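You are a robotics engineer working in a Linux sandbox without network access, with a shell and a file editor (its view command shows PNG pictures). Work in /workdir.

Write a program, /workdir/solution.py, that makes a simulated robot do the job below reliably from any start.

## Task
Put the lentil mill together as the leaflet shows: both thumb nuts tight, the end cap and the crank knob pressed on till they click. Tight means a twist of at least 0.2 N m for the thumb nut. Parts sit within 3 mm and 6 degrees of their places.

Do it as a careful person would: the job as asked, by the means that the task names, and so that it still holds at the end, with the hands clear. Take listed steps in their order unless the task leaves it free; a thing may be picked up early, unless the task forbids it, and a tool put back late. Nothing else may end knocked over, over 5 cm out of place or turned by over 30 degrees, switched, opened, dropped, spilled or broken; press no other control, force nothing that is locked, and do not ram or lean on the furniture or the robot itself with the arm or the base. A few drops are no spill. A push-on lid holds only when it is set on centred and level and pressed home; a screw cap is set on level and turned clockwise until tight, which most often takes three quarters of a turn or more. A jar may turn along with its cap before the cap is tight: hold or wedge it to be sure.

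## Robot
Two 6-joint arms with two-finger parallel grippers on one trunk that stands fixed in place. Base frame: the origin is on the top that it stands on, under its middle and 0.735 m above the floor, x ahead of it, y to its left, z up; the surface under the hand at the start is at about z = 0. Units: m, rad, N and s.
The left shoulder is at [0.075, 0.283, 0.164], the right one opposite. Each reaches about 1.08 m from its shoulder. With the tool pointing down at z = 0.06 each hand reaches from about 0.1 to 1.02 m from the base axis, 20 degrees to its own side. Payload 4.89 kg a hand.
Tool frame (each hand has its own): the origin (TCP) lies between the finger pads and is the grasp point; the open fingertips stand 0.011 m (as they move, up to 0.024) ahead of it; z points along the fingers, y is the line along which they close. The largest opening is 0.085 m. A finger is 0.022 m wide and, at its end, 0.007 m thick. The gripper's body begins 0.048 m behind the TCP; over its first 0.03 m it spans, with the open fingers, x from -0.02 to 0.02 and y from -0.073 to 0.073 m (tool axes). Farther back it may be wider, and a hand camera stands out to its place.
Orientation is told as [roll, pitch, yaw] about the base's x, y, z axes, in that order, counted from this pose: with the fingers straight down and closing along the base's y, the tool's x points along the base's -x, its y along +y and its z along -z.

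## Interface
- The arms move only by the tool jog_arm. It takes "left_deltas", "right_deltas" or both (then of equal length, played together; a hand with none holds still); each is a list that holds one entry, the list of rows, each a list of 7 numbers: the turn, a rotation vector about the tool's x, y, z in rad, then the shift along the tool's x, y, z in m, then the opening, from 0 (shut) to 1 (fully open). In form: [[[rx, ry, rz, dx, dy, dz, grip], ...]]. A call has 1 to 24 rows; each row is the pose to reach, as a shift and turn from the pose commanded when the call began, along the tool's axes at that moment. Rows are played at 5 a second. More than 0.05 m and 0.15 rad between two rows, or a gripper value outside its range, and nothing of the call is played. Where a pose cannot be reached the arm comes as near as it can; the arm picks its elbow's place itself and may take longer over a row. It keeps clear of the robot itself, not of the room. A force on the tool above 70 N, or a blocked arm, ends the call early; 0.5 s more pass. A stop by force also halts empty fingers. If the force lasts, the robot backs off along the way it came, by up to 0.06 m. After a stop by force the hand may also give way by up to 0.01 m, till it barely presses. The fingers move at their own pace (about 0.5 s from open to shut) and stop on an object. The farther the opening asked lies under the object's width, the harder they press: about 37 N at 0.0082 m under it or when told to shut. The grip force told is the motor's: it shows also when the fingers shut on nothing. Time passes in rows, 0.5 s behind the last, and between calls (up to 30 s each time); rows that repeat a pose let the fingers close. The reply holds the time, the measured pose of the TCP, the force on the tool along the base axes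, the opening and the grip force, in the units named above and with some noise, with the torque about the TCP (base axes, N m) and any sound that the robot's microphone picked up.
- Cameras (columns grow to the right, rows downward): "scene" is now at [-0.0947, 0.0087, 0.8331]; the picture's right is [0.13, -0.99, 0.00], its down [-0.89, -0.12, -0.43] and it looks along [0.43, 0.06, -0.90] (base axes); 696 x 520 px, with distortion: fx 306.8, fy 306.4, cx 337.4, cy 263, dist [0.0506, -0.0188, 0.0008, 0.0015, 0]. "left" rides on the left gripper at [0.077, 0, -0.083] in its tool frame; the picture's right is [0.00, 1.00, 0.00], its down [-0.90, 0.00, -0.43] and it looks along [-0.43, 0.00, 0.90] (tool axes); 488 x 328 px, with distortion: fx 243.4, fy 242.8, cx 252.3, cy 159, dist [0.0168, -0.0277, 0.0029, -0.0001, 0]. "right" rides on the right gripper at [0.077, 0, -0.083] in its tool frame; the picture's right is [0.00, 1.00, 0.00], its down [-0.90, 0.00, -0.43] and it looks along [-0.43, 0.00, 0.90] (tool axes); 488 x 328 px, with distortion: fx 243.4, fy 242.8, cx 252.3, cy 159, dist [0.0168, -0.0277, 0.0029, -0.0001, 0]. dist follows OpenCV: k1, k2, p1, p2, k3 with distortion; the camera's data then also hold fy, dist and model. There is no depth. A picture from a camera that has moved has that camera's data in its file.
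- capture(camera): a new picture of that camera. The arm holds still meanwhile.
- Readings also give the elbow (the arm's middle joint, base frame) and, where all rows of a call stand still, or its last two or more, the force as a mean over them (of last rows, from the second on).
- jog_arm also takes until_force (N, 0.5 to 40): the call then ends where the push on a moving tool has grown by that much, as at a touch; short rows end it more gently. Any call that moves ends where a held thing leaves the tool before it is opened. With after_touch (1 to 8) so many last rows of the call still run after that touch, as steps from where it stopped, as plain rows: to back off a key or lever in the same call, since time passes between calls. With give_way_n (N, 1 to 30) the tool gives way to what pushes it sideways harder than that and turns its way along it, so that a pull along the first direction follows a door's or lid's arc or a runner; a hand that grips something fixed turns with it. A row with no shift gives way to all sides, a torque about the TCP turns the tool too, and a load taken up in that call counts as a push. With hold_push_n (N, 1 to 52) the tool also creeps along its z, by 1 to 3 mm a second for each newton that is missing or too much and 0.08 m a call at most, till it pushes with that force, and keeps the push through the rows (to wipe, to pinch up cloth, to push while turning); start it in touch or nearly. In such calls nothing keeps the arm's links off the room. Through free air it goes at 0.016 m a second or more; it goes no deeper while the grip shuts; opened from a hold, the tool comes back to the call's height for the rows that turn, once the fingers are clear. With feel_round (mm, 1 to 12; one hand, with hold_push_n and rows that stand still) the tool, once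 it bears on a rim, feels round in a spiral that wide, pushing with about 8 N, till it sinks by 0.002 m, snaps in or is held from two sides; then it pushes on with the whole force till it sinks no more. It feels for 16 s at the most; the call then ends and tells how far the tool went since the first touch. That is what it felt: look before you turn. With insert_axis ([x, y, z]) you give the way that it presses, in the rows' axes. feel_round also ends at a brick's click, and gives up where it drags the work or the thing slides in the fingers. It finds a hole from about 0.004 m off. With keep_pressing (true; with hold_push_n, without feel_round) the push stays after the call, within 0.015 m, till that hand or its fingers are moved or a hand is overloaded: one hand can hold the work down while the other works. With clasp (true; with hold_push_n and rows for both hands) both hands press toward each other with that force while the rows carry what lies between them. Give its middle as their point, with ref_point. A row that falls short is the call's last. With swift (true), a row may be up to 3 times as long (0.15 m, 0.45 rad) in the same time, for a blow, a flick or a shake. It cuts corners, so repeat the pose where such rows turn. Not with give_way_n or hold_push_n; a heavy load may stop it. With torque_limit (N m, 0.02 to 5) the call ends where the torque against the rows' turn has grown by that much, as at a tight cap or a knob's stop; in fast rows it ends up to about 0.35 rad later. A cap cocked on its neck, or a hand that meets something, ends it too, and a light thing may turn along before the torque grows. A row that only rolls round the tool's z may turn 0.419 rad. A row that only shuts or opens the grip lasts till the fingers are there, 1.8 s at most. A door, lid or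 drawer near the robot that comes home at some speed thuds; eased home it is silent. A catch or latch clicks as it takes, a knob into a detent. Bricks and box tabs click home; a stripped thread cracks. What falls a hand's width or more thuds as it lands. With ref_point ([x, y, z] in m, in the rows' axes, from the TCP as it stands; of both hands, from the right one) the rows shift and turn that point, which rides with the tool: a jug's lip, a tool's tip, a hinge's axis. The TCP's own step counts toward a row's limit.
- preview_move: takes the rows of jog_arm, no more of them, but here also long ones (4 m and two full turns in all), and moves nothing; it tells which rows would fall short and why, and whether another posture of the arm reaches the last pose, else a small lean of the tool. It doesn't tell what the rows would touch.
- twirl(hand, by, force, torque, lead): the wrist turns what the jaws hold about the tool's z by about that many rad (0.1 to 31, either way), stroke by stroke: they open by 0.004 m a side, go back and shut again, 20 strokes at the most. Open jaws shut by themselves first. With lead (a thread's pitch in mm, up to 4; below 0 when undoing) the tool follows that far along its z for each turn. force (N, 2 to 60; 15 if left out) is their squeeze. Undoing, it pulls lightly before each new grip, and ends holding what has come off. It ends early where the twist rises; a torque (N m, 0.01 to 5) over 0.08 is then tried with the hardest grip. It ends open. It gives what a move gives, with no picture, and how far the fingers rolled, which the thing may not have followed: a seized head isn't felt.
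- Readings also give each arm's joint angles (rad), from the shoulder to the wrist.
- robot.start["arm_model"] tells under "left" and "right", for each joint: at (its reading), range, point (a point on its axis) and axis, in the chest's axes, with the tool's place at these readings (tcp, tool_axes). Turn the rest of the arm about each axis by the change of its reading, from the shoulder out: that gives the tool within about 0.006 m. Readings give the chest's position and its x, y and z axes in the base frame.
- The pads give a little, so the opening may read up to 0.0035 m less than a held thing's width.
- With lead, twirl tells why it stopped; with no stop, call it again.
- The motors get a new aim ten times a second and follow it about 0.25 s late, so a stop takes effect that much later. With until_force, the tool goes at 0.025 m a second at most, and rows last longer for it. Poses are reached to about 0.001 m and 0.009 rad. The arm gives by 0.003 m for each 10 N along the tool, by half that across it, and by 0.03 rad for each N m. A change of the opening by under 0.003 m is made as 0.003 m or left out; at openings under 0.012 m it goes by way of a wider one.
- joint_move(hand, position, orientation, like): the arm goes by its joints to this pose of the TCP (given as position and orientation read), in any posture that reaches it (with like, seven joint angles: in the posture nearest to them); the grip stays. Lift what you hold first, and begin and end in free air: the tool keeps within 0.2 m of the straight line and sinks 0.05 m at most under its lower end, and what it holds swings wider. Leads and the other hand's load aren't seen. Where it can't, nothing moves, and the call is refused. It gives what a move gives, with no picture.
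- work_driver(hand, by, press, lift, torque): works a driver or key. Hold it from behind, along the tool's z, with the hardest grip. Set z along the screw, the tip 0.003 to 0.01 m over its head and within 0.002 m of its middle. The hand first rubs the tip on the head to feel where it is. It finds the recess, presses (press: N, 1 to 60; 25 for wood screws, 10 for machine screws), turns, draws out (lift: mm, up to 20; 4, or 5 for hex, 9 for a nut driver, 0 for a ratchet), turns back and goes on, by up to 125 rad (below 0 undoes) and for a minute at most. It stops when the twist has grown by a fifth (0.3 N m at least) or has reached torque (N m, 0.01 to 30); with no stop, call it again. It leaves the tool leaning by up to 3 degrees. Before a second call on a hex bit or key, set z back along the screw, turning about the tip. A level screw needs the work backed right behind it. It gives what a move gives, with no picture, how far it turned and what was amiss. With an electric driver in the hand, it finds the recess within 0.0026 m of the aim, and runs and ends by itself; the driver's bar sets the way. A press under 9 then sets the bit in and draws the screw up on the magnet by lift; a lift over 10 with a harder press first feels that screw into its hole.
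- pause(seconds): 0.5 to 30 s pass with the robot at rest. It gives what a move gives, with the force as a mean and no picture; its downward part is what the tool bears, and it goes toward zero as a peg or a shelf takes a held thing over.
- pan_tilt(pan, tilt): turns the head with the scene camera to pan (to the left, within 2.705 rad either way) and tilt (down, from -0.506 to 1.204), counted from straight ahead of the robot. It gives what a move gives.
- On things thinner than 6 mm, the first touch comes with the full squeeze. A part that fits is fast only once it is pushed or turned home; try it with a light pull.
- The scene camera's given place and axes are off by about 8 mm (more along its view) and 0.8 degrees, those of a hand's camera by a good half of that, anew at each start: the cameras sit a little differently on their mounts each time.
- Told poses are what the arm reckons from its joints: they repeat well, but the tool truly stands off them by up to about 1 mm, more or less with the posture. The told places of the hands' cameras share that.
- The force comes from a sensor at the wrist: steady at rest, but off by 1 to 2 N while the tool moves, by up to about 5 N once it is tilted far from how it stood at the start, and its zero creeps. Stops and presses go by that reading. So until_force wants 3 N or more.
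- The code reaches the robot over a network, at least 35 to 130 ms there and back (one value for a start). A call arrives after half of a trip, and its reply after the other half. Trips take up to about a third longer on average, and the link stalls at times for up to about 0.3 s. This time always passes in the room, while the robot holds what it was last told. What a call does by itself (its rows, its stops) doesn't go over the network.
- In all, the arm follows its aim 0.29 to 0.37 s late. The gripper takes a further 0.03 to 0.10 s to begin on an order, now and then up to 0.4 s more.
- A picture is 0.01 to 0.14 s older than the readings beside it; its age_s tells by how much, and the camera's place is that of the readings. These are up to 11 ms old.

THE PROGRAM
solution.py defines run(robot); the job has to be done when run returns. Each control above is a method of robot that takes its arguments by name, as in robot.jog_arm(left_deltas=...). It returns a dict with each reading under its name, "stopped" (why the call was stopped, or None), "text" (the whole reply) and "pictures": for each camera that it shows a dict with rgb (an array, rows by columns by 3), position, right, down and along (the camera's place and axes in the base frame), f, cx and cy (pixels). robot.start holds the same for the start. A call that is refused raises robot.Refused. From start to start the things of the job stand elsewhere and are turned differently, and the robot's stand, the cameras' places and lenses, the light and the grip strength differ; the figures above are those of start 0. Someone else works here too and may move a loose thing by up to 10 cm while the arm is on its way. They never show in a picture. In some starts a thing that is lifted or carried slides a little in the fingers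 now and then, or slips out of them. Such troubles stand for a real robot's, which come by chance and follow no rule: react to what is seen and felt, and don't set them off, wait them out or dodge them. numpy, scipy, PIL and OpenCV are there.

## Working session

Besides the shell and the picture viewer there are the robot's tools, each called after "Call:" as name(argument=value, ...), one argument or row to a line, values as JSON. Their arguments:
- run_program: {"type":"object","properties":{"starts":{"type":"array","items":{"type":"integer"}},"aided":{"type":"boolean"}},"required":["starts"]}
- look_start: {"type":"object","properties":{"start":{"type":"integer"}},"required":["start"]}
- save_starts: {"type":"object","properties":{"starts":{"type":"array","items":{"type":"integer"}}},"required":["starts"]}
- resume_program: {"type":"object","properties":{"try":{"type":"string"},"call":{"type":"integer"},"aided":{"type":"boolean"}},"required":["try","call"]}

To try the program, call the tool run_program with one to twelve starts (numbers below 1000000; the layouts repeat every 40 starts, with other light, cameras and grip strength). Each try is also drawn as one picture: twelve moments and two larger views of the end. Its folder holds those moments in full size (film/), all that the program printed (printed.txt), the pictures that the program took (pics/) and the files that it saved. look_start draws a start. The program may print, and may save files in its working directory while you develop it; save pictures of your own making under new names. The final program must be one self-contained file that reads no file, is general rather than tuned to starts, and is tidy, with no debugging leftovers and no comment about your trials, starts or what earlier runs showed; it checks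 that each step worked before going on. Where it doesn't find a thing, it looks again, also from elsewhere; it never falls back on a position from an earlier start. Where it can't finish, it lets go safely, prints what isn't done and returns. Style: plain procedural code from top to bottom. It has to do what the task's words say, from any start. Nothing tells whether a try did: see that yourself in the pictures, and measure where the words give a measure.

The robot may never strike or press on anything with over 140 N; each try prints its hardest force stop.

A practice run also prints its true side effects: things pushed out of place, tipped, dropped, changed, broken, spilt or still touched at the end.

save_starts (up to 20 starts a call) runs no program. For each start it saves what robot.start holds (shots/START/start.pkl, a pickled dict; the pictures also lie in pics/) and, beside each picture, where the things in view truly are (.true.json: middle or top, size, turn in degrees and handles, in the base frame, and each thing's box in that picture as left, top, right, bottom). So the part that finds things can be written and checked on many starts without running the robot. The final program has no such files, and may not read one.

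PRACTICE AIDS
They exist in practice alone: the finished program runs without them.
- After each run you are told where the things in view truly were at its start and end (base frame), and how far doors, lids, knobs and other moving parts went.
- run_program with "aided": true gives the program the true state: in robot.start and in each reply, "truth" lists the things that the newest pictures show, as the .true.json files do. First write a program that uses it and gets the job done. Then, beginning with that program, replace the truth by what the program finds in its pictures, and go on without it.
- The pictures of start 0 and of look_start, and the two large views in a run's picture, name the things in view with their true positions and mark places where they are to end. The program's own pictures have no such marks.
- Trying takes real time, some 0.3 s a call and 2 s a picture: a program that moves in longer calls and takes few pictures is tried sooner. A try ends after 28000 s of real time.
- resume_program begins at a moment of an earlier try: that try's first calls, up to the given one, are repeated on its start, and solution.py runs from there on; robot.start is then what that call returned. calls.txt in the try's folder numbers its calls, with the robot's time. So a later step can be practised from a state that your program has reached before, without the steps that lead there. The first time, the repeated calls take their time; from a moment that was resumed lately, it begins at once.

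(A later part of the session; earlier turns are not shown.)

```bash
cd /workdir && cat dev/12_rest.py dev/20_arm.py dev/25_world.py dev/30_move.py
```

```text
def alike(name, pose):
    """All poses in which a part is as it is at this one."""
    shape = model_of(name)
    poses = pose @ turn("z", np.arange(shape.symmetry) * 2 * math.pi / shape.symmetry)
    if shape.reversible:
        poses = np.concatenate([poses, poses @ shift(z=2 * shape.middle[2]) @ turn("x", math.pi)])
    return poses


# ---------------------------------------------------------------------------------------------
# The arms: kinematics and clearance. The left arm is the mirror image of the right one.
# ---------------------------------------------------------------------------------------------

SHOULDER = np.array([0.06, -0.42, 0.164])
UPPER_ARM, FOREARM, WRIST, SIDE_STEP, HAND_LENGTH = 0.425, 0.392, 0.1, 0.134, 0.242
JOINT_LOW = np.array([-2.0, -1.5, 0.35, -1.0, 0.25, -2.95])
JOINT_HIGH = np.array([2.0, 1.8, 2.84, 4.6, 2.85, 2.95])
PARKED = np.array([[0.3, -0.15, 0.8, 0.85, 2.15, 0.0]])
MIRROR = np.diag([1.0, -1.0, 1.0, 1.0])
FULL_OPENING = 0.085


def mirrored(hand, poses):
    return MIRROR @ poses @ MIRROR if hand == "left" else poses


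def link_frames(hand, joints):
    """The frames of turret, upper arm, forearm, wrist and tool for rows of joint angles."""
    turret = shift(*SHOULDER) @ turn("z", joints[:, 0])
    upper = turret @ turn("y", joints[:, 1])
    fore = upper @ shift(z=UPPER_ARM) @ turn("y", joints[:, 2])
    wrist = fore @ shift(0, SIDE_STEP, FOREARM) @ turn("y", -joints[:, 3])
    tool = (wrist @ shift(x=WRIST) @ turn("x", math.pi / 2 - joints[:, 4]) @ DOWN
            @ turn("z", joints[:, 5]) @ shift(z=HAND_LENGTH))
    return [mirrored(hand, frame) for frame in (turret, upper, fore, wrist, tool)]


def joints_for(hand, poses):
    """Joint angles (elbow up, wrist unflipped) for tool poses, and which of them are in range."""
    poses = mirrored(hand, poses)
    centre = poses[:, :3, 3] - HAND_LENGTH * poses[:, :3, 2] - SHOULDER
    radius = np.maximum(np.hypot(centre[:, 0], centre[:, 1]), 1e-6)
    pan = np.arctan2(centre[:, 1], centre[:, 0]) - np.arcsin(np.minimum(1, SIDE_STEP / radius))
    local = turn("z", -pan) @ poses @ DOWN
    pitch = np.arctan2(local[:, 0, 2], local[:, 2, 2])
    sway = np.arcsin(np.clip(-local[:, 1, 2], -1, 1))
    spin = -np.arctan2(local[:, 1, 0], local[:, 1, 1])
    out = np.sqrt(np.maximum(radius ** 2 - SIDE_STEP ** 2, 0)) - WRIST * np.cos(pitch)
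    up = centre[:, 2] + WRIST * np.sin(pitch)
    bend = (out ** 2 + up ** 2 - UPPER_ARM ** 2 - FOREARM ** 2) / (2 * UPPER_ARM * FOREARM)
    elbow = np.arccos(np.clip(bend, -1, 1))
    lift = np.arctan2(out, up) - np.arctan2(FOREARM * np.sin(elbow), UPPER_ARM + FOREARM * np.cos(elbow))
    joints = np.stack([pan, lift, elbow, lift + elbow - pitch, math.pi / 2 - sway, spin], axis=1)
    fits = (radius > SIDE_STEP + 0.02) & np.all((joints > JOINT_LOW) & (joints < JOINT_HIGH), axis=1)
    return joints, fits


def beads(start, end, radius, count):
    """A row of spheres (x, y, z, radius), given in mm."""
    return np.c_[np.linspace(start, end, count), np.full(count, radius)] * MM


# Spheres round the turret, the upper arm, the forearm, the wrist and the last joint.
LINK_SPHERES = [
    np.vstack([beads((0, 0, -140), (0, 0, -140), 78, 1), beads((0, 0, -90), (0, 0, 25), 66, 4),
               beads((0, 60, 0), (0, 160, 0), 68, 3)]),
    np.vstack([beads((0, 138, 70), (0, 138, 360), 58, 7), beads((0, 155, 425), (0, 0, 425), 68, 4)]),
    np.vstack([beads((0, 7, 70), (0, 7, 340), 46, 8), beads((0, -20, 392), (0, 60, 392), 46, 3)]),
    beads((-25, 0, 0), (50, 0, 0), 46, 3),
    beads((0, 0, -265), (0, 0, -165), 45, 4),
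]
MAST_SPHERES = np.vstack([beads((0, 0, 30), (0, 0, 30), 58, 1), beads((65, 0, 95), (-70, 0, 95), 42, 4),
                          beads((5, 0, 130), (-110, 0, 800), 34, 20), beads((-110, 0, 830), (-110, 0, 830), 90, 1)])


def fingertip(opening):
    """How far the fingertips stand ahead of the tool's origin at this opening."""
    swing = 0.0377 - (FULL_OPENING - opening) / 2
    return math.sqrt(0.0572 ** 2 - swing ** 2) - 0.0325


@functools.lru_cache(maxsize=64)
def hand_spheres(opening):
    """Spheres round the gripper and its camera, in the tool's frame."""
    pad, tip = opening / 2 / MM, fingertip(opening) / MM
    shut = 1 - opening / FULL_OPENING
    finger = [beads((x, pad + 3.5, tip - 3.5), (x, pad + 3.5, tip - 31), 3.6, 5) for x in (-7.5, 0, 7.5)]
    finger += [beads((-11, pad + y, tip), (11, pad + y, tip), 0, 2) for y in (0, 7)]
    finger += [beads((x, pad + 8, tip - 12), (x, pad + 8, tip - 36), 6.5, 3) for x in (-5, 5)]
    finger += [beads((x, pad + 10, tip - 50), (x, 16, -64), 11, 4) for x in (-8, 8)]
    finger += [beads((0, pad + 22, tip - 52), (0, 58 - 6 * shut, -82 + 20 * shut), 12, 4)]
    finger = np.vstack(finger)
    body = [beads((0, -18, -68), (0, 18, -68), 21, 3), beads((0, -24, -92), (0, 24, -92), 22, 2),
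            beads((0, 0, -128), (0, 0, -128), 42, 1), beads((24, -12, -110), (24, 12, -110), 16, 2),
            beads((-42, -8, -100), (-42, 8, -100), 22, 2), beads((80, -9, -98), (80, 9, -98), 19, 2),
            beads((45, 0, -118), (62, 0, -108), 11, 2)]
    return np.vstack([finger, finger * [1, -1, 1, 1], *body])


def placed(frames, spheres):
    """The spheres as they lie for each of the frames."""
    centres = spheres[:, :3] @ frames[:, :3, :3].transpose(0, 2, 1) + frames[:, None, :3, 3]
    return np.concatenate([centres, np.broadcast_to(spheres[:, 3:], centres.shape[:2] + (1,))], axis=2)


def arm_spheres(hand, joints):
    side = [1, -1 if hand == "left" else 1, 1, 1]
    return [placed(frame, spheres * side) for frame, spheres in zip(link_frames(hand, joints), LINK_SPHERES)]


def sphere_gap(first, second):
    """The least gap between two sets of spheres, for each row of the first."""
    a, b = first[..., :3], second[..., :3]
    square = (a * a).sum(-1)[:, :, None] + (b * b).sum(-1)[:, None, :] - 2 * a @ b.transpose(0, 2, 1)
    return (np.sqrt(np.maximum(square, 0)) - first[:, :, None, 3] - second[:, None, :, 3]).min(axis=(1, 2))


def robot_gap(hand, joints, poses):
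    """How far the arm stays from itself, from the mast and from the other arm."""
    turret, upper, fore, wrist, last = arm_spheres(hand, joints)
    gripper = placed(poses, hand_spheres(FULL_OPENING)[COARSE_HAND])
    far_end = np.concatenate([wrist, last, gripper], axis=1)
    other = other_hand(hand)
    others = [*arm_spheres(other, joint_angles(other)[None]),
              placed(tool_pose(other)[None], hand_spheres(FULL_OPENING)[COARSE_HAND])]
    moving = np.concatenate([upper, fore, far_end], axis=1)
    return np.min([sphere_gap(far_end, np.concatenate([turret, upper], axis=1)) - 0.019,
                   sphere_gap(gripper, fore) - 0.018,
                   sphere_gap(moving, MAST_SPHERES[None]),
                   sphere_gap(moving, np.concatenate(others, axis=1)) - 0.02], axis=0)


COARSE_HAND = hand_spheres(FULL_OPENING)[:, 3] > 0.005


# ---------------------------------------------------------------------------------------------
# Clearance from the room and from the things on the table
# ---------------------------------------------------------------------------------------------

TABLE_WIDTH, BACK_WALL = 1.38, 0.76


def bound_gap(points, half, is_round):
    """The distance of points from a box or an upright cylinder that is centred on the origin."""
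    if is_round:
        outside = np.stack([np.hypot(points[..., 0], points[..., 1]) - half[0], np.abs(points[..., 2]) - half[2]], -1)
    else:
        outside = np.abs(points) - half
    return np.linalg.norm(np.maximum(outside, 0), axis=-1) + np.minimum(outside.max(axis=-1), 0)


def thing_gap(spheres, name, pose):
    """The least gap between each row of spheres and one thing, told exactly up to 5 cm."""
    shape = model_of(name)
    points = apply(inverse(pose), spheres[..., :3])
    near = np.linalg.norm(points - shape.middle, axis=-1) - spheres[..., 3] < shape.radius + 0.05
    gap = np.full(near.shape, 0.05)
    if near.any():
        points, radii = points[near], spheres[..., 3][near]
        gaps = []
        for bound, planes in zip(shape.bounds, np.split(shape.planes, shape.plane_starts[1:])):
            rough = bound_gap(points - bound[0], *bound[1:]) - radii
            close = rough < (0.05 if len(planes) < 9 else 0.006)
            exact = (points[close] @ planes[:, :3].T + planes[:, 3]).max(axis=1) - radii[close]
            rough[close] = np.maximum(rough[close], exact)
            gaps.append(rough)
        gap[near] = np.min(gaps, axis=0)
    return gap.min(axis=1)


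def room_gap(spheres, skip=()):
    """The least gap between each row of spheres and the table, the walls and the things."""
    x, y, z, radius = np.moveaxis(spheres, -1, 0)
    walls = np.minimum(BACK_WALL - x, now.table_middle + TABLE_WIDTH / 2 + 0.01 - y)
    gaps = [(np.minimum(z, walls) - radius).min(axis=1, initial=0.05)]
    low, high = (spheres[..., :3] - spheres[..., 3:]).min(axis=(0, 1)), (spheres[..., :3] + spheres[..., 3:]).max(axis=(0, 1))
    for name, pose in now.things.items():
        corners = apply(pose, model_of(name).corners)
        if name not in skip and np.maximum(corners.min(axis=0) - high, low - corners.max(axis=0)).max() < 0.05:
            gaps.append(thing_gap(spheres, name, pose))
    if not now.surveyed:
        gaps.append(thing_gap(spheres, "clutter", np.eye(4)))
    return np.min(gaps, axis=0)


def load_spheres(name):
    """Points all over a part, as spheres without a radius."""
    shape = model_of(name)
    points = shape.points[::max(1, len(shape.points) // 120)]
    return np.c_[points, np.zeros(len(points))]


def arm_gap(hand, poses, skip=()):
    """How much room the arm behind the gripper has to spare at each pose; -1 if out of reach."""
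    joints, fits = joints_for(hand, poses)
    gap = np.full(len(poses), -1.0)
    if fits.any():
        links = np.concatenate(arm_spheres(hand, joints[fits])[1:], axis=1)
        gap[fits] = np.minimum(robot_gap(hand, joints[fits], poses[fits]), room_gap(links, skip) - 0.015)
    return gap


def hand_gap(poses, opening, skip=()):
    return room_gap(placed(poses, hand_spheres(opening)), skip)


def gaps_at(hand, poses):
    """For each pose, the least gap of the hand with its load, and the room that the arm has to spare."""
    load = now.load[hand]
    skip = [load.name] if load else []
    gap = hand_gap(poses, load.width if load else now.opening[hand], skip)
    if load:
        gap = np.minimum(gap, room_gap(placed(poses @ load.in_hand, load_spheres(load.name)), skip))
    return np.c_[gap, arm_gap(hand, poses, skip)]


def is_free(hand, pose, gap=0.012):
    return (gaps_at(hand, pose[None]) > [gap, 0.002]).all()


# ---------------------------------------------------------------------------------------------
# Moving
# ---------------------------------------------------------------------------------------------

def other_hand(hand):
    return "left" if hand == "right" else "right"


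def tool_pose(hand):
    pose = shift(*now.reading[hand + "_position"])
    pose[:3, :3] = Rotation.from_euler("xyz", now.reading[hand + "_orientation"]).as_matrix()
    return pose @ DOWN


def joint_angles(hand):
    return np.delete(now.reading[hand + "_joint angles"], 2)


def record(reply):
    now.reading.update(reply)
    now.heard += str(reply.get("heard") or "")
    for hand, load in now.load.items():
        if load:
            now.things[load.name] = tool_pose(hand) @ load.in_hand
    return reply


def force_on(hand):
    return np.array(now.reading[hand + "_force"])


def play(hand, steps, **options):
    """Plays steps from the commanded pose, kept in now.aim; tells whether an asked limit ended them."""
    rows = [[*map(float, step), now.opening[hand] / FULL_OPENING] for step in steps]
    stopped = record(now.robot.jog_arm(**{hand + "_deltas": [rows]}, **options))["stopped"]
    now.aim[hand] = tool_pose(hand) if stopped else now.aim[hand] @ nudge(steps[-1])
    now.parked.discard(hand)
    if stopped and not (options and any(word in stopped for word in ("asked", "torque", "twist"))):
        raise Failed(f"the {hand} arm stopped: {stopped}")
    return bool(stopped)


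def jog(hand, poses, **options):
    return play(hand, [step_between(now.aim[hand], pose) for pose in poses], **options)


def set_grip(hand, opening):
    now.opening[hand] = opening
    jog(hand, [now.aim[hand]])


def feel_to(hand, goal, force, pace=0.002):
    """Goes straight towards a pose, by pace a row, and tells whether a push stopped the hand."""
    path = straight(now.aim[hand], goal, pace)[1:]
    return any(jog(hand, part, until_force=force) for part in np.array_split(path, math.ceil(len(path) / 24)))


def follow(hand, path, speed=1.0):
    """Moves along a finely spaced path, starting and stopping softly."""
    steps = np.array([step_between(a, b) for a, b in zip(path, path[1:])])
    joint_steps = np.abs(np.diff(joints_for(hand, path)[0], axis=0)).max(axis=1)
    cost = np.max([np.linalg.norm(steps[:, 3:], axis=1) / 0.04, np.linalg.norm(steps[:, :3], axis=1) / 0.12,
                   np.minimum(joint_steps, 0.3) / 0.2], axis=0) / speed
    clock = np.r_[0, np.cumsum(cost + 1e-9)]
    legs = math.ceil(clock[-1] / 19)
    for leg in range(legs):
        span = clock[-1] / legs
        count = math.ceil(span) + 2
        pace = np.minimum(1, np.minimum(np.arange(1, count + 1), np.arange(count, 0, -1)) / 2.0)
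        moments = span * (leg + np.cumsum(pace) / pace.sum())
        where = np.interp(moments, clock, np.arange(len(clock)))
        whole = np.minimum(where.astype(int), len(steps) - 1)
        poses = [path[k] @ nudge(steps[k] * share) for k, share in zip(whole, where - whole)]
        jog(hand, poses + poses[-1:])
    error = step_between(now.aim[hand], tool_pose(hand))
    if np.linalg.norm(error[3:]) > 0.008:
        now.aim[hand] = tool_pose(hand)
        raise Failed(f"the {hand} arm fell short")
    now.aim[hand] = now.aim[hand] @ nudge(0.3 * error)


def go_straight(hand, goal, speed=1.0):
    follow(hand, straight(now.aim[hand], goal), speed)


def by_joints(hand, start, end):
    """The tool's poses while all joints run evenly from one pose to the other."""
    first, last = joints_for(hand, np.array([start, end]))[0]
    count = max(1, math.ceil(np.abs(last - first).max() / 0.035))
    return link_frames(hand, np.linspace(first, last, count + 1))[-1]


def raised(pose, height):
    return shift(z=max(0.0, height - pose[2, 3])) @ pose


def routes(hand, start, goal):
    """Ways from start to goal, the plain ones first."""
    yield straight(start, goal)
    yield by_joints(hand, start, goal)
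    for back in (0.0, 0.04):
        leave, arrive = start @ shift(z=-back), goal @ shift(z=-back)
        for height in (0.08, 0.13, 0.18, 0.23, 0.28, 0.34):
            up, over = raised(leave, height), raised(arrive, height)
            for middle in (by_joints(hand, up, over), straight(up, over)):
                yield np.concatenate([straight(start, leave), straight(leave, up), middle,
                                      straight(over, arrive), straight(arrive, goal)])
    chance = np.random.default_rng(0)
    for _ in range(120):
        leave, arrive = [raised(pose @ shift(z=-chance.uniform(0, 0.08)), chance.uniform(0.03, 0.3))
                         for pose in (start, goal)]
        joints = joints_for(hand, np.array([leave, arrive]))[0]
        mix = chance.uniform(0, 1, 6)
        via = link_frames(hand, (mix * joints[0] + (1 - mix) * joints[1] + chance.normal(0, 0.3, 6))[None])[-1][0]
        via = raised(via, 0.15)
        yield np.concatenate([straight(start, leave), by_joints(hand, leave, via), by_joints(hand, via, arrive),
                              straight(arrive, goal)])


def is_clear(hand, path, ends, room):
    """Whether a path leaves the hand this much room; near its ends it need only be as clear as they are."""
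    joints, fits = joints_for(hand, path)
    steps = np.abs(np.diff(joints, axis=0)).max(axis=1)
    way = np.r_[0, np.cumsum(steps)][:, None]
    if not fits[way[:, 0] > 0.15].all() or steps.max() > 0.3:
        return False
    need = np.minimum(ends[0] + 0.08 * np.maximum(0, way - 0.1), ends[1] + 0.08 * np.maximum(0, way[-1] - way - 0.1))
    path, need = path[fits], np.minimum(need - 0.002, [room, 0.0])[fits]
    return all((gaps_at(hand, path[k::5]) >= need[k::5]).all() for k in (0, 2, 4, 1, 3) if k < len(path))


def way_to(hand, goal, rooms=(0.018, 0.007, 0.002)):
    """A path to the pose that touches nothing, with as much room as can be had, or None."""
    start = tool_pose(hand)
    ends = gaps_at(hand, np.array([start, goal]))
    ends[0, 1] = max(ends[0, 1], -0.03)
    if ends[1].min() < 0:
        return None
    return next((path for room in rooms for path in routes(hand, start, goal) if is_clear(hand, path, ends, room)), None)


def travel(hand, *goals):
    """Takes the hand to the first of the poses to which there is a clear way."""
    for goal in goals:
        if (path := way_to(hand, goal)) is not None:
            return follow(hand, path, 0.8 if now.load[hand] else 1.0)
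    raise Failed(f"there is no clear way for the {hand} arm")


def park(hand):
    """Raises an arm high above its shoulder, where it hides nothing and is in nobody's way."""
    if hand not in now.parked:
        travel(hand, link_frames(hand, PARKED)[-1][0])
        now.parked.add(hand)


def clear_hands():
    for hand in sorted(HANDS, key=lambda hand: -abs(tool_pose(hand)[1, 3])):
        park(hand)


def hands_for(point):
    """Gives the hands in turn, the nearer one first, each once the other is out of its way."""
    for hand in HANDS if point[1] > now.table_middle / 2 else HANDS[::-1]:
        park(other_hand(hand))
        yield hand
```

```bash
cd /workdir && cat dev/40_see.py dev/45_look.py
```

```text
# ---------------------------------------------------------------------------------------------
# Seeing: matching the models' edges to pictures
# ---------------------------------------------------------------------------------------------

# A hand camera in its tool's frame: x along the picture's rows, y down its columns, z ahead.
CAMERA = shift(0.0766, 0, -0.0835) @ turn("y", -0.4445) @ turn("z", math.pi / 2)


def shading(colour):
    """A picture's slopes along its rows and down its columns, and its local brightness."""
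    smooth = cv2.GaussianBlur(colour, (0, 0), 0.7)
    across, down = (cv2.Sobel(smooth, cv2.CV_32F, *order, scale=1 / 8) for order in ((1, 0), (0, 1)))
    return across, down, cv2.GaussianBlur(colour.mean(axis=2), (0, 0), 2) + 25


def make_view(camera, picture):
    """A picture with its camera's data and the spheres round those parts of the robot that it shows."""
    told = np.eye(4)
    told[:3] = np.array([picture[key] for key in ("right", "down", "along", "position")]).T
    colour = picture["rgb"].astype(np.float32)
    spheres = [MAST_SPHERES[:-8]]
    for hand in HANDS:
        tool = told @ inverse(CAMERA) if hand == camera else tool_pose(hand)
        gripper = hand_spheres(max(0.0, now.reading[hand + "_gripper_width"])).copy()
        gripper[gripper[:, 3] == 0.012, 3] += 0.004
        spheres.append(placed(tool[None], gripper[gripper[:, 2] > -0.07] if hand == camera else gripper)[0])
        spheres += [link[0] for link in arm_spheres(hand, joint_angles(hand)[None])]
    spheres = np.vstack(spheres)
    x, y, z = apply(inverse(told), spheres[:, :3]).T
    radius = spheres[:, 3]
    ahead = (radius > 0) & (z > 1.5 * radius) & (np.hypot(x, y) < 1.5 * z + 2 * radius)
    return SimpleNamespace(
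        camera=camera, told=told, colour=colour, lens=picture["dist"], size=np.array(colour.shape[1::-1]),
        focal=np.array([picture["f"], picture["fy"]]), centre=np.array([picture["cx"], picture["cy"]]),
        shading=shading(colour), matches={}, robot=spheres[ahead])


def take_view(camera):
    return make_view(camera, record(now.robot.capture(camera=camera))["pictures"][camera])


def camera_pose(view):
    return view.told @ now.mount[view.camera]


def to_pixels(view, points):
    """Where points, given in the camera's frame, show in the picture."""
    k1, k2, p1, p2 = view.lens[:4]
    x, y = np.moveaxis(points[..., :2] / np.maximum(points[..., 2:], 1e-3), -1, 0)
    square = np.minimum(x * x + y * y, 2.4)
    grow = 1 + k1 * square + k2 * square ** 2
    return np.stack([x * grow + 2 * p1 * x * y + p2 * (square + 2 * x * x),
                     y * grow + p1 * (square + 2 * y * y) + 2 * p2 * x * y], axis=-1) * view.focal + view.centre


def sight_lines(view, pixels):
    """The directions, in the camera's frame, in which it sees these pixels."""
    lines = np.c_[(pixels - view.centre) / view.focal, np.ones(len(pixels))]
    for _ in range(4):
        lines[:, :2] += (pixels - to_pixels(view, lines)) / view.focal
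    return lines


def sample(image, pixels, method=cv2.INTER_CUBIC):
    pixels = pixels.astype(np.float32)
    return cv2.remap(image, pixels[..., 0], pixels[..., 1], method, borderMode=cv2.BORDER_REPLICATE)


def behind_solids(shape, points, eye):
    """Which points the shape hides from the eye; all are given in the shape's frame."""
    depth = points @ shape.planes[:, :3].T + shape.planes[:, 3] + 0.3 * MM
    slope = (eye - points) @ shape.planes[:, :3].T + 1e-12
    crossing = -depth / slope
    enter = np.maximum.reduceat(np.where(slope < 0, crossing, 0), shape.plane_starts, axis=1)
    leave = np.minimum.reduceat(np.where(slope > 0, crossing, 1), shape.plane_starts, axis=1)
    return (np.maximum(enter, 0) < np.minimum(leave, 1)).any(axis=1)


def behind_robot(view, points):
    """Which points, given in the camera's frame, the robot hides."""
    centres = apply(inverse(camera_pose(view)), view.robot[:, :3])
    distance = np.linalg.norm(points, axis=1, keepdims=True)
    towards = (points / distance) @ centres.T
    along = np.minimum(towards, distance)
    miss = (centres ** 2).sum(axis=1) - 2 * along * towards + along ** 2
    return (miss < (view.robot[:, 3] + 0.9 * MM) ** 2).any(axis=1)


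def in_sight(view, points):
    """Which points, given in the camera's frame, are in the picture and not behind the robot."""
    pixels = to_pixels(view, points)
    return np.all((pixels > 3) & (pixels < view.size - 4), axis=1) & (points[:, 2] > 0.02) & ~behind_robot(view, points)


def shows(view, points):
    """Which points, given in the base frame, are in sight."""
    return in_sight(view, apply(inverse(camera_pose(view)), np.reshape(points, (-1, 3))))


def tints(view, points):
    """How much redder and how much bluer than green the picture is at points of the base frame."""
    pixels = to_pixels(view, apply(inverse(camera_pose(view)), points))
    column, row = np.clip(pixels.round().astype(int), 0, view.size - 1).T
    red, green, blue = np.log(cv2.blur(view.colour, (3, 3))[row, column] + 8).T
    return np.c_[red - green, blue - green]


def behind_things(points, eye, skip):
    """Which points, given in the base frame, other known things hide from the eye."""
    hidden = np.zeros(len(points), bool)
    middle = points.mean(axis=0)
    spread = np.linalg.norm(points - middle, axis=1).max()
    for name, pose in now.things.items():
        shape = model_of(name)
        offset = apply(pose, shape.middle) - middle
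        ray = unit(eye - middle)
        if name not in skip and np.linalg.norm(offset - max(0, offset @ ray) * ray) < shape.radius + spread:
            local = inverse(pose)
            hidden |= behind_solids(shape, apply(local, points), apply(local, eye))
    return hidden


def facing(shape, eye):
    """The numbers of the edge points that show from an eye, given in the shape's frame."""
    faces = [((eye - shape.points) * normals).sum(axis=1) > 0 for normals in (shape.first, shape.second)]
    shown = np.flatnonzero(np.where(shape.sharp, faces[0] | faces[1], faces[0] ^ faces[1]))
    return shown[~behind_solids(shape, shape.points[shown], eye)]


def outline(view, shape, pose, skip=None):
    """The numbers of a shape's edge points that show when it has this pose in the camera's frame.

    Other things hide points too, but for those named in skip; with None they are left out of it.
    """
    shown = facing(shape, inverse(pose)[:3, 3])
    shown = shown[in_sight(view, apply(pose, shape.points[shown]))]
    if skip is not None and len(shown):
        camera = camera_pose(view)
        shown = shown[~behind_things(apply(camera @ pose, shape.points[shown]), camera[:3, 3], skip)]
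    return shown


def drawn(view, shape, pose, shown):
    """The pixels of edge points, the edges' normals there, and their lengths in pixels."""
    points = shape.points[shown]
    pixels = to_pixels(view, apply(pose, points))
    run = to_pixels(view, apply(pose, points + shape.tangents[shown] * shape.lengths[shown, None])) - pixels
    return pixels, unit(run[:, ::-1] * [1, -1]), np.linalg.norm(run, axis=1)


def edge_strength(across, down, light, nx, ny):
    """How clear an edge with the normal (nx, ny) is in a shading, from 0 to 1, and its slope."""
    slope = np.linalg.norm(across * nx + down * ny, axis=2)
    sideways = np.linalg.norm(across * ny - down * nx, axis=2)
    contrast = np.maximum(0, slope - sideways) / light
    return contrast ** 2 / (contrast ** 2 + 0.06 ** 2), slope


def find_edges(view, pixels, normals, reach):
    """For each pixel, the best edge within reach along its normal, and how clear that is."""
    offsets = np.arange(-reach - 0.5, reach + 0.6, 0.5)
    lines = pixels[:, None] + offsets[:, None] * normals[:, None]
    clear, slope = edge_strength(*(sample(image, lines) for image in view.shading), *normals.T[..., None, None])
    before, here, after = slope[:, :-2], slope[:, 1:-1], slope[:, 2:]
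    merit = ((here >= before) & (here > after)) * clear[:, 1:-1] * np.sqrt(here)
    best = (merit * np.exp(-1.5 * (offsets[1:-1] / reach) ** 2)).argmax(axis=1)
    pick = np.arange(len(pixels)), best
    fine = 0.25 * (after - before)[pick] / np.maximum(1e-3, (2 * here - before - after)[pick])
    found = pixels + (offsets[1:-1][best] + np.clip(fine, -0.25, 0.25))[:, None] * normals
    return found, clear[:, 1:-1][pick] * (merit[pick] > 0)


def find_outline(view, pixels, normals, reach):
    """The pixels shifted and scaled all alike to where their edges are clearest, and how clear that is."""
    steps = np.stack(np.meshgrid(*[np.arange(-reach, reach + 1, 2.0)] * 2), axis=-1).reshape(-1, 2)
    some = slice(None, None, 1 + len(pixels) // 80)
    fits = []
    for growth in (0, -0.025, 0.025, -0.05, 0.05):
        grown = pixels + growth * (pixels - pixels.mean(axis=0))
        shadings = (sample(image, grown[some, None] + steps, cv2.INTER_NEAREST) for image in view.shading)
        clear = edge_strength(*shadings, *normals[some].T[..., None, None])[0].mean(axis=0)
        fits.append((grown + steps[clear.argmax()], np.full(len(pixels), clear.max())))
    return max(fits, key=lambda fit: fit[1][0])


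def fit_edges(sightings, spread, reaches, skip=None):
    """Finds the values that bring the models' edges onto the pictures' edges.

    sightings(values) lists (view, shape, pose in that camera's frame); the values are expected
    within spread of zero. Returns them and the share of the outline that was found.
    """
    spread = np.asarray(spread, float)
    values, share = np.zeros(len(spread)), 0.0
    for reach in reaches:
        matches = []
        for view, shape, pose in sightings(values):
            shown = outline(view, shape, pose, skip)
            if len(shown) < 8:
                matches.append(None)
                continue
            pixels, normals, lengths = drawn(view, shape, pose, shown)
            found = (find_outline if reach > 8 else find_edges)(view, pixels, normals, reach)
            matches.append((shown, normals, np.minimum(lengths, 6), *found))
        if not any(matches):
            return values, 0.0
        lengths, clear = (np.concatenate([match[k] for match in matches if match]) for k in (2, 4))

        def misses(values):
            return np.concatenate([
                ((to_pixels(view, apply(pose, shape.points[match[0]])) - match[3]) * match[1]).sum(axis=1)
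                for (view, shape, pose), match in zip(sightings(values), matches) if match])

        miss = misses(values)
        jacobian = np.array([misses(values + 0.001 * step) - miss for step in np.diag(spread)]).T / 0.001
        change = np.zeros(len(spread))
        for scale in np.geomspace(reach, np.clip(reach / 5, 0.35, 3), 5):
            weight = 0.5 * lengths * clear / (1 + ((miss + jacobian @ change) / scale) ** 2) ** 2
            normal = (jacobian.T * weight) @ jacobian + np.eye(len(spread))
            change = -np.linalg.solve(normal, (jacobian.T * weight) @ miss + values / spread)
        values = values + change * spread
        share = (lengths * clear * np.exp(-(miss + jacobian @ change) ** 2 / 1.0)).sum() / lengths.sum()
    return values, share


def moved(shape, pose, step):
    """The pose after a step in the base's axes that turns about the shape's middle."""
    middle = apply(pose, shape.middle)
    return shift(*middle) @ nudge(step) @ shift(*-middle) @ pose


def refine(name, pose, views, spread, reaches=(4, 3, 2, 1.5), pivot=None):
    """The pose of a thing that suits the views best, and the share of its outline that shows.

    The spread is told in the frame of the pivot, or else in the base's axes about the thing's middle.
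    """
    shape = model_of(name)
    pivot = shift(*apply(pose, shape.middle)) if pivot is None else pivot
    cameras, local = [inverse(camera_pose(view)) for view in views], inverse(pivot) @ pose

    def sightings(step):
        trial = pivot @ nudge(step) @ local
        return [(view, shape, camera @ trial) for view, camera in zip(views, cameras)]

    step, share = fit_edges(sightings, spread, reaches, skip=[name])
    return pivot @ nudge(step) @ local, share


# ---------------------------------------------------------------------------------------------
# Looking with the hand cameras
# ---------------------------------------------------------------------------------------------

def view_poses(point, azimuths, tilt, distance):
    """Tool poses whose camera looks at a point, leaning back from straight down by tilt."""
    return (shift(*point) @ turn("z", azimuths) @ turn("y", -tilt) @ DOWN @ shift(z=-distance)
            @ turn("z", math.pi / 2) @ inverse(CAMERA))


def look_at(hand, point, distances, tilts, cost_of=None, skip=(), opening=FULL_OPENING):
    """A picture of a point from a free place that is quick to get to and costs little, or None."""
    poses = np.concatenate([view_poses(point, np.radians(np.arange(0, 360, 15)), tilt, distance)
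                            for distance in distances for tilt in tilts])
    eyes = (poses @ CAMERA)[:, :3, 3]
    joints, fits = joints_for(hand, poses)
    cost = 0.3 * np.abs(joints - joint_angles(hand)).max(axis=1) + 3 * np.linalg.norm(eyes - point, axis=1)
    cost += whim(len(cost)) + (cost_of(unit(eyes - point), joints) if cost_of else 0)
    usable = (pose for pose in poses[np.argsort(np.where(fits, cost, np.inf))[:fits.sum()]]
              if not behind_things(np.array([point]), (pose @ CAMERA)[:3, 3], skip)[0]
              and is_free(hand, pose) and hand_gap(pose[None], opening)[0] > 0.012)
    for pose in itertools.islice(usable, 5):
        if (path := way_to(hand, pose)) is not None:
            follow(hand, path)
            if now.opening[hand] != opening:
                set_grip(hand, opening)
            return take_view(hand)
    return None


def look(point, *options, **named):
    """A picture of a point, taken by whichever hand can."""
    for hand in hands_for(point):
        if view := look_at(hand, point, *options, **named):
            return view
    raise Failed("neither camera can get a view")


def apart_from(views, point):
    """A cost for viewing directions that is high near those of the given views."""
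    taken = [unit(view.told[:3, 3] - point) for view in views]
    return lambda directions, _: sum(8 * np.maximum(0, directions @ other - 0.8) for other in taken)


def calibrate(views):
    """Finds how the cameras sit on their mounts, together with the pose of the body."""
    shape, pose, mounts = MODELS["body"], now.things["body"], dict(now.mount)

    def mounted(values):
        return {camera: mount @ nudge(values[6 * k + 6:]) for k, (camera, mount) in enumerate(mounts.items())}

    def sightings(values):
        body, mount = moved(shape, pose, values[:6]), mounted(values)
        return [(view, shape, inverse(view.told @ mount[view.camera]) @ body) for view in views]

    errors = {camera: np.array([0.008, 0.008, 0.008, 0.004, 0.004, 0.008]) * (1 if camera in HANDS else 1.6)
              for camera in mounts}
    spread = np.concatenate([[1e-4, 1e-4, 0.03, 0.02, 0.02, 3e-4], *errors.values()])
    values, share = fit_edges(sightings, spread, (40, 20, 10, 6, 4, 3, 2, 1.5))
    now.things["body"], now.mount = moved(shape, pose, values[:6]), mounted(values)
    return share


def body_views(hand):
    """Pictures of the body with the wrist turned well apart."""
    top = apply(now.things["body"], [0, 0, 0.06])
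    views = [look_at(hand, top, [distance, distance + 0.025, distance + 0.05], [tilt - 0.15, tilt],
                     lambda _, joints: 2 * np.abs(joints[:, 5] - spin), skip=["body", *now.seated])
             for spin, tilt, distance in ((-1.6, 0.3, 0.22), (0, 0.75, 0.25), (1.6, 0.3, 0.22))]
    return [view for view in views if view]


def settled(name, pose, views):
    """The pose of a loose part in the views, set down level if it rests on the table or a board."""
    pose, share = refine(name, pose, views, [0.1, 0.1, 0.1, 0.003, 0.003, 0.003])
    shape = model_of(name)
    rests = np.concatenate([alike(name, rest) for rest in shape.rests])
    rest = rests[(rests[:, 2, :3] @ pose[2, :3]).argmax()]
    fall = Rotation.align_vectors([[0, 0, 1]], [pose[:3, :3] @ rest[2, :3]])[0].as_rotvec()
    level = moved(shape, pose, [*fall, 0, 0, 0])
    low = apply(level, shape.corners)[:, 2].min()
    floor = 0.01 if low > 0.005 else 0.0
    if np.linalg.norm(fall) < 0.03 + 0.001 / shape.radius and abs(low - floor) < 0.003:
        level, level_share = refine(name, shift(z=floor + 0.0003 - low) @ level, views,
                                    [0.002, 0.002, 0.1, 0.002, 0.002, 0.0003], (2, 1.5))
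        if level_share > share - 0.04:
            return level, level_share
    return pose, share
```

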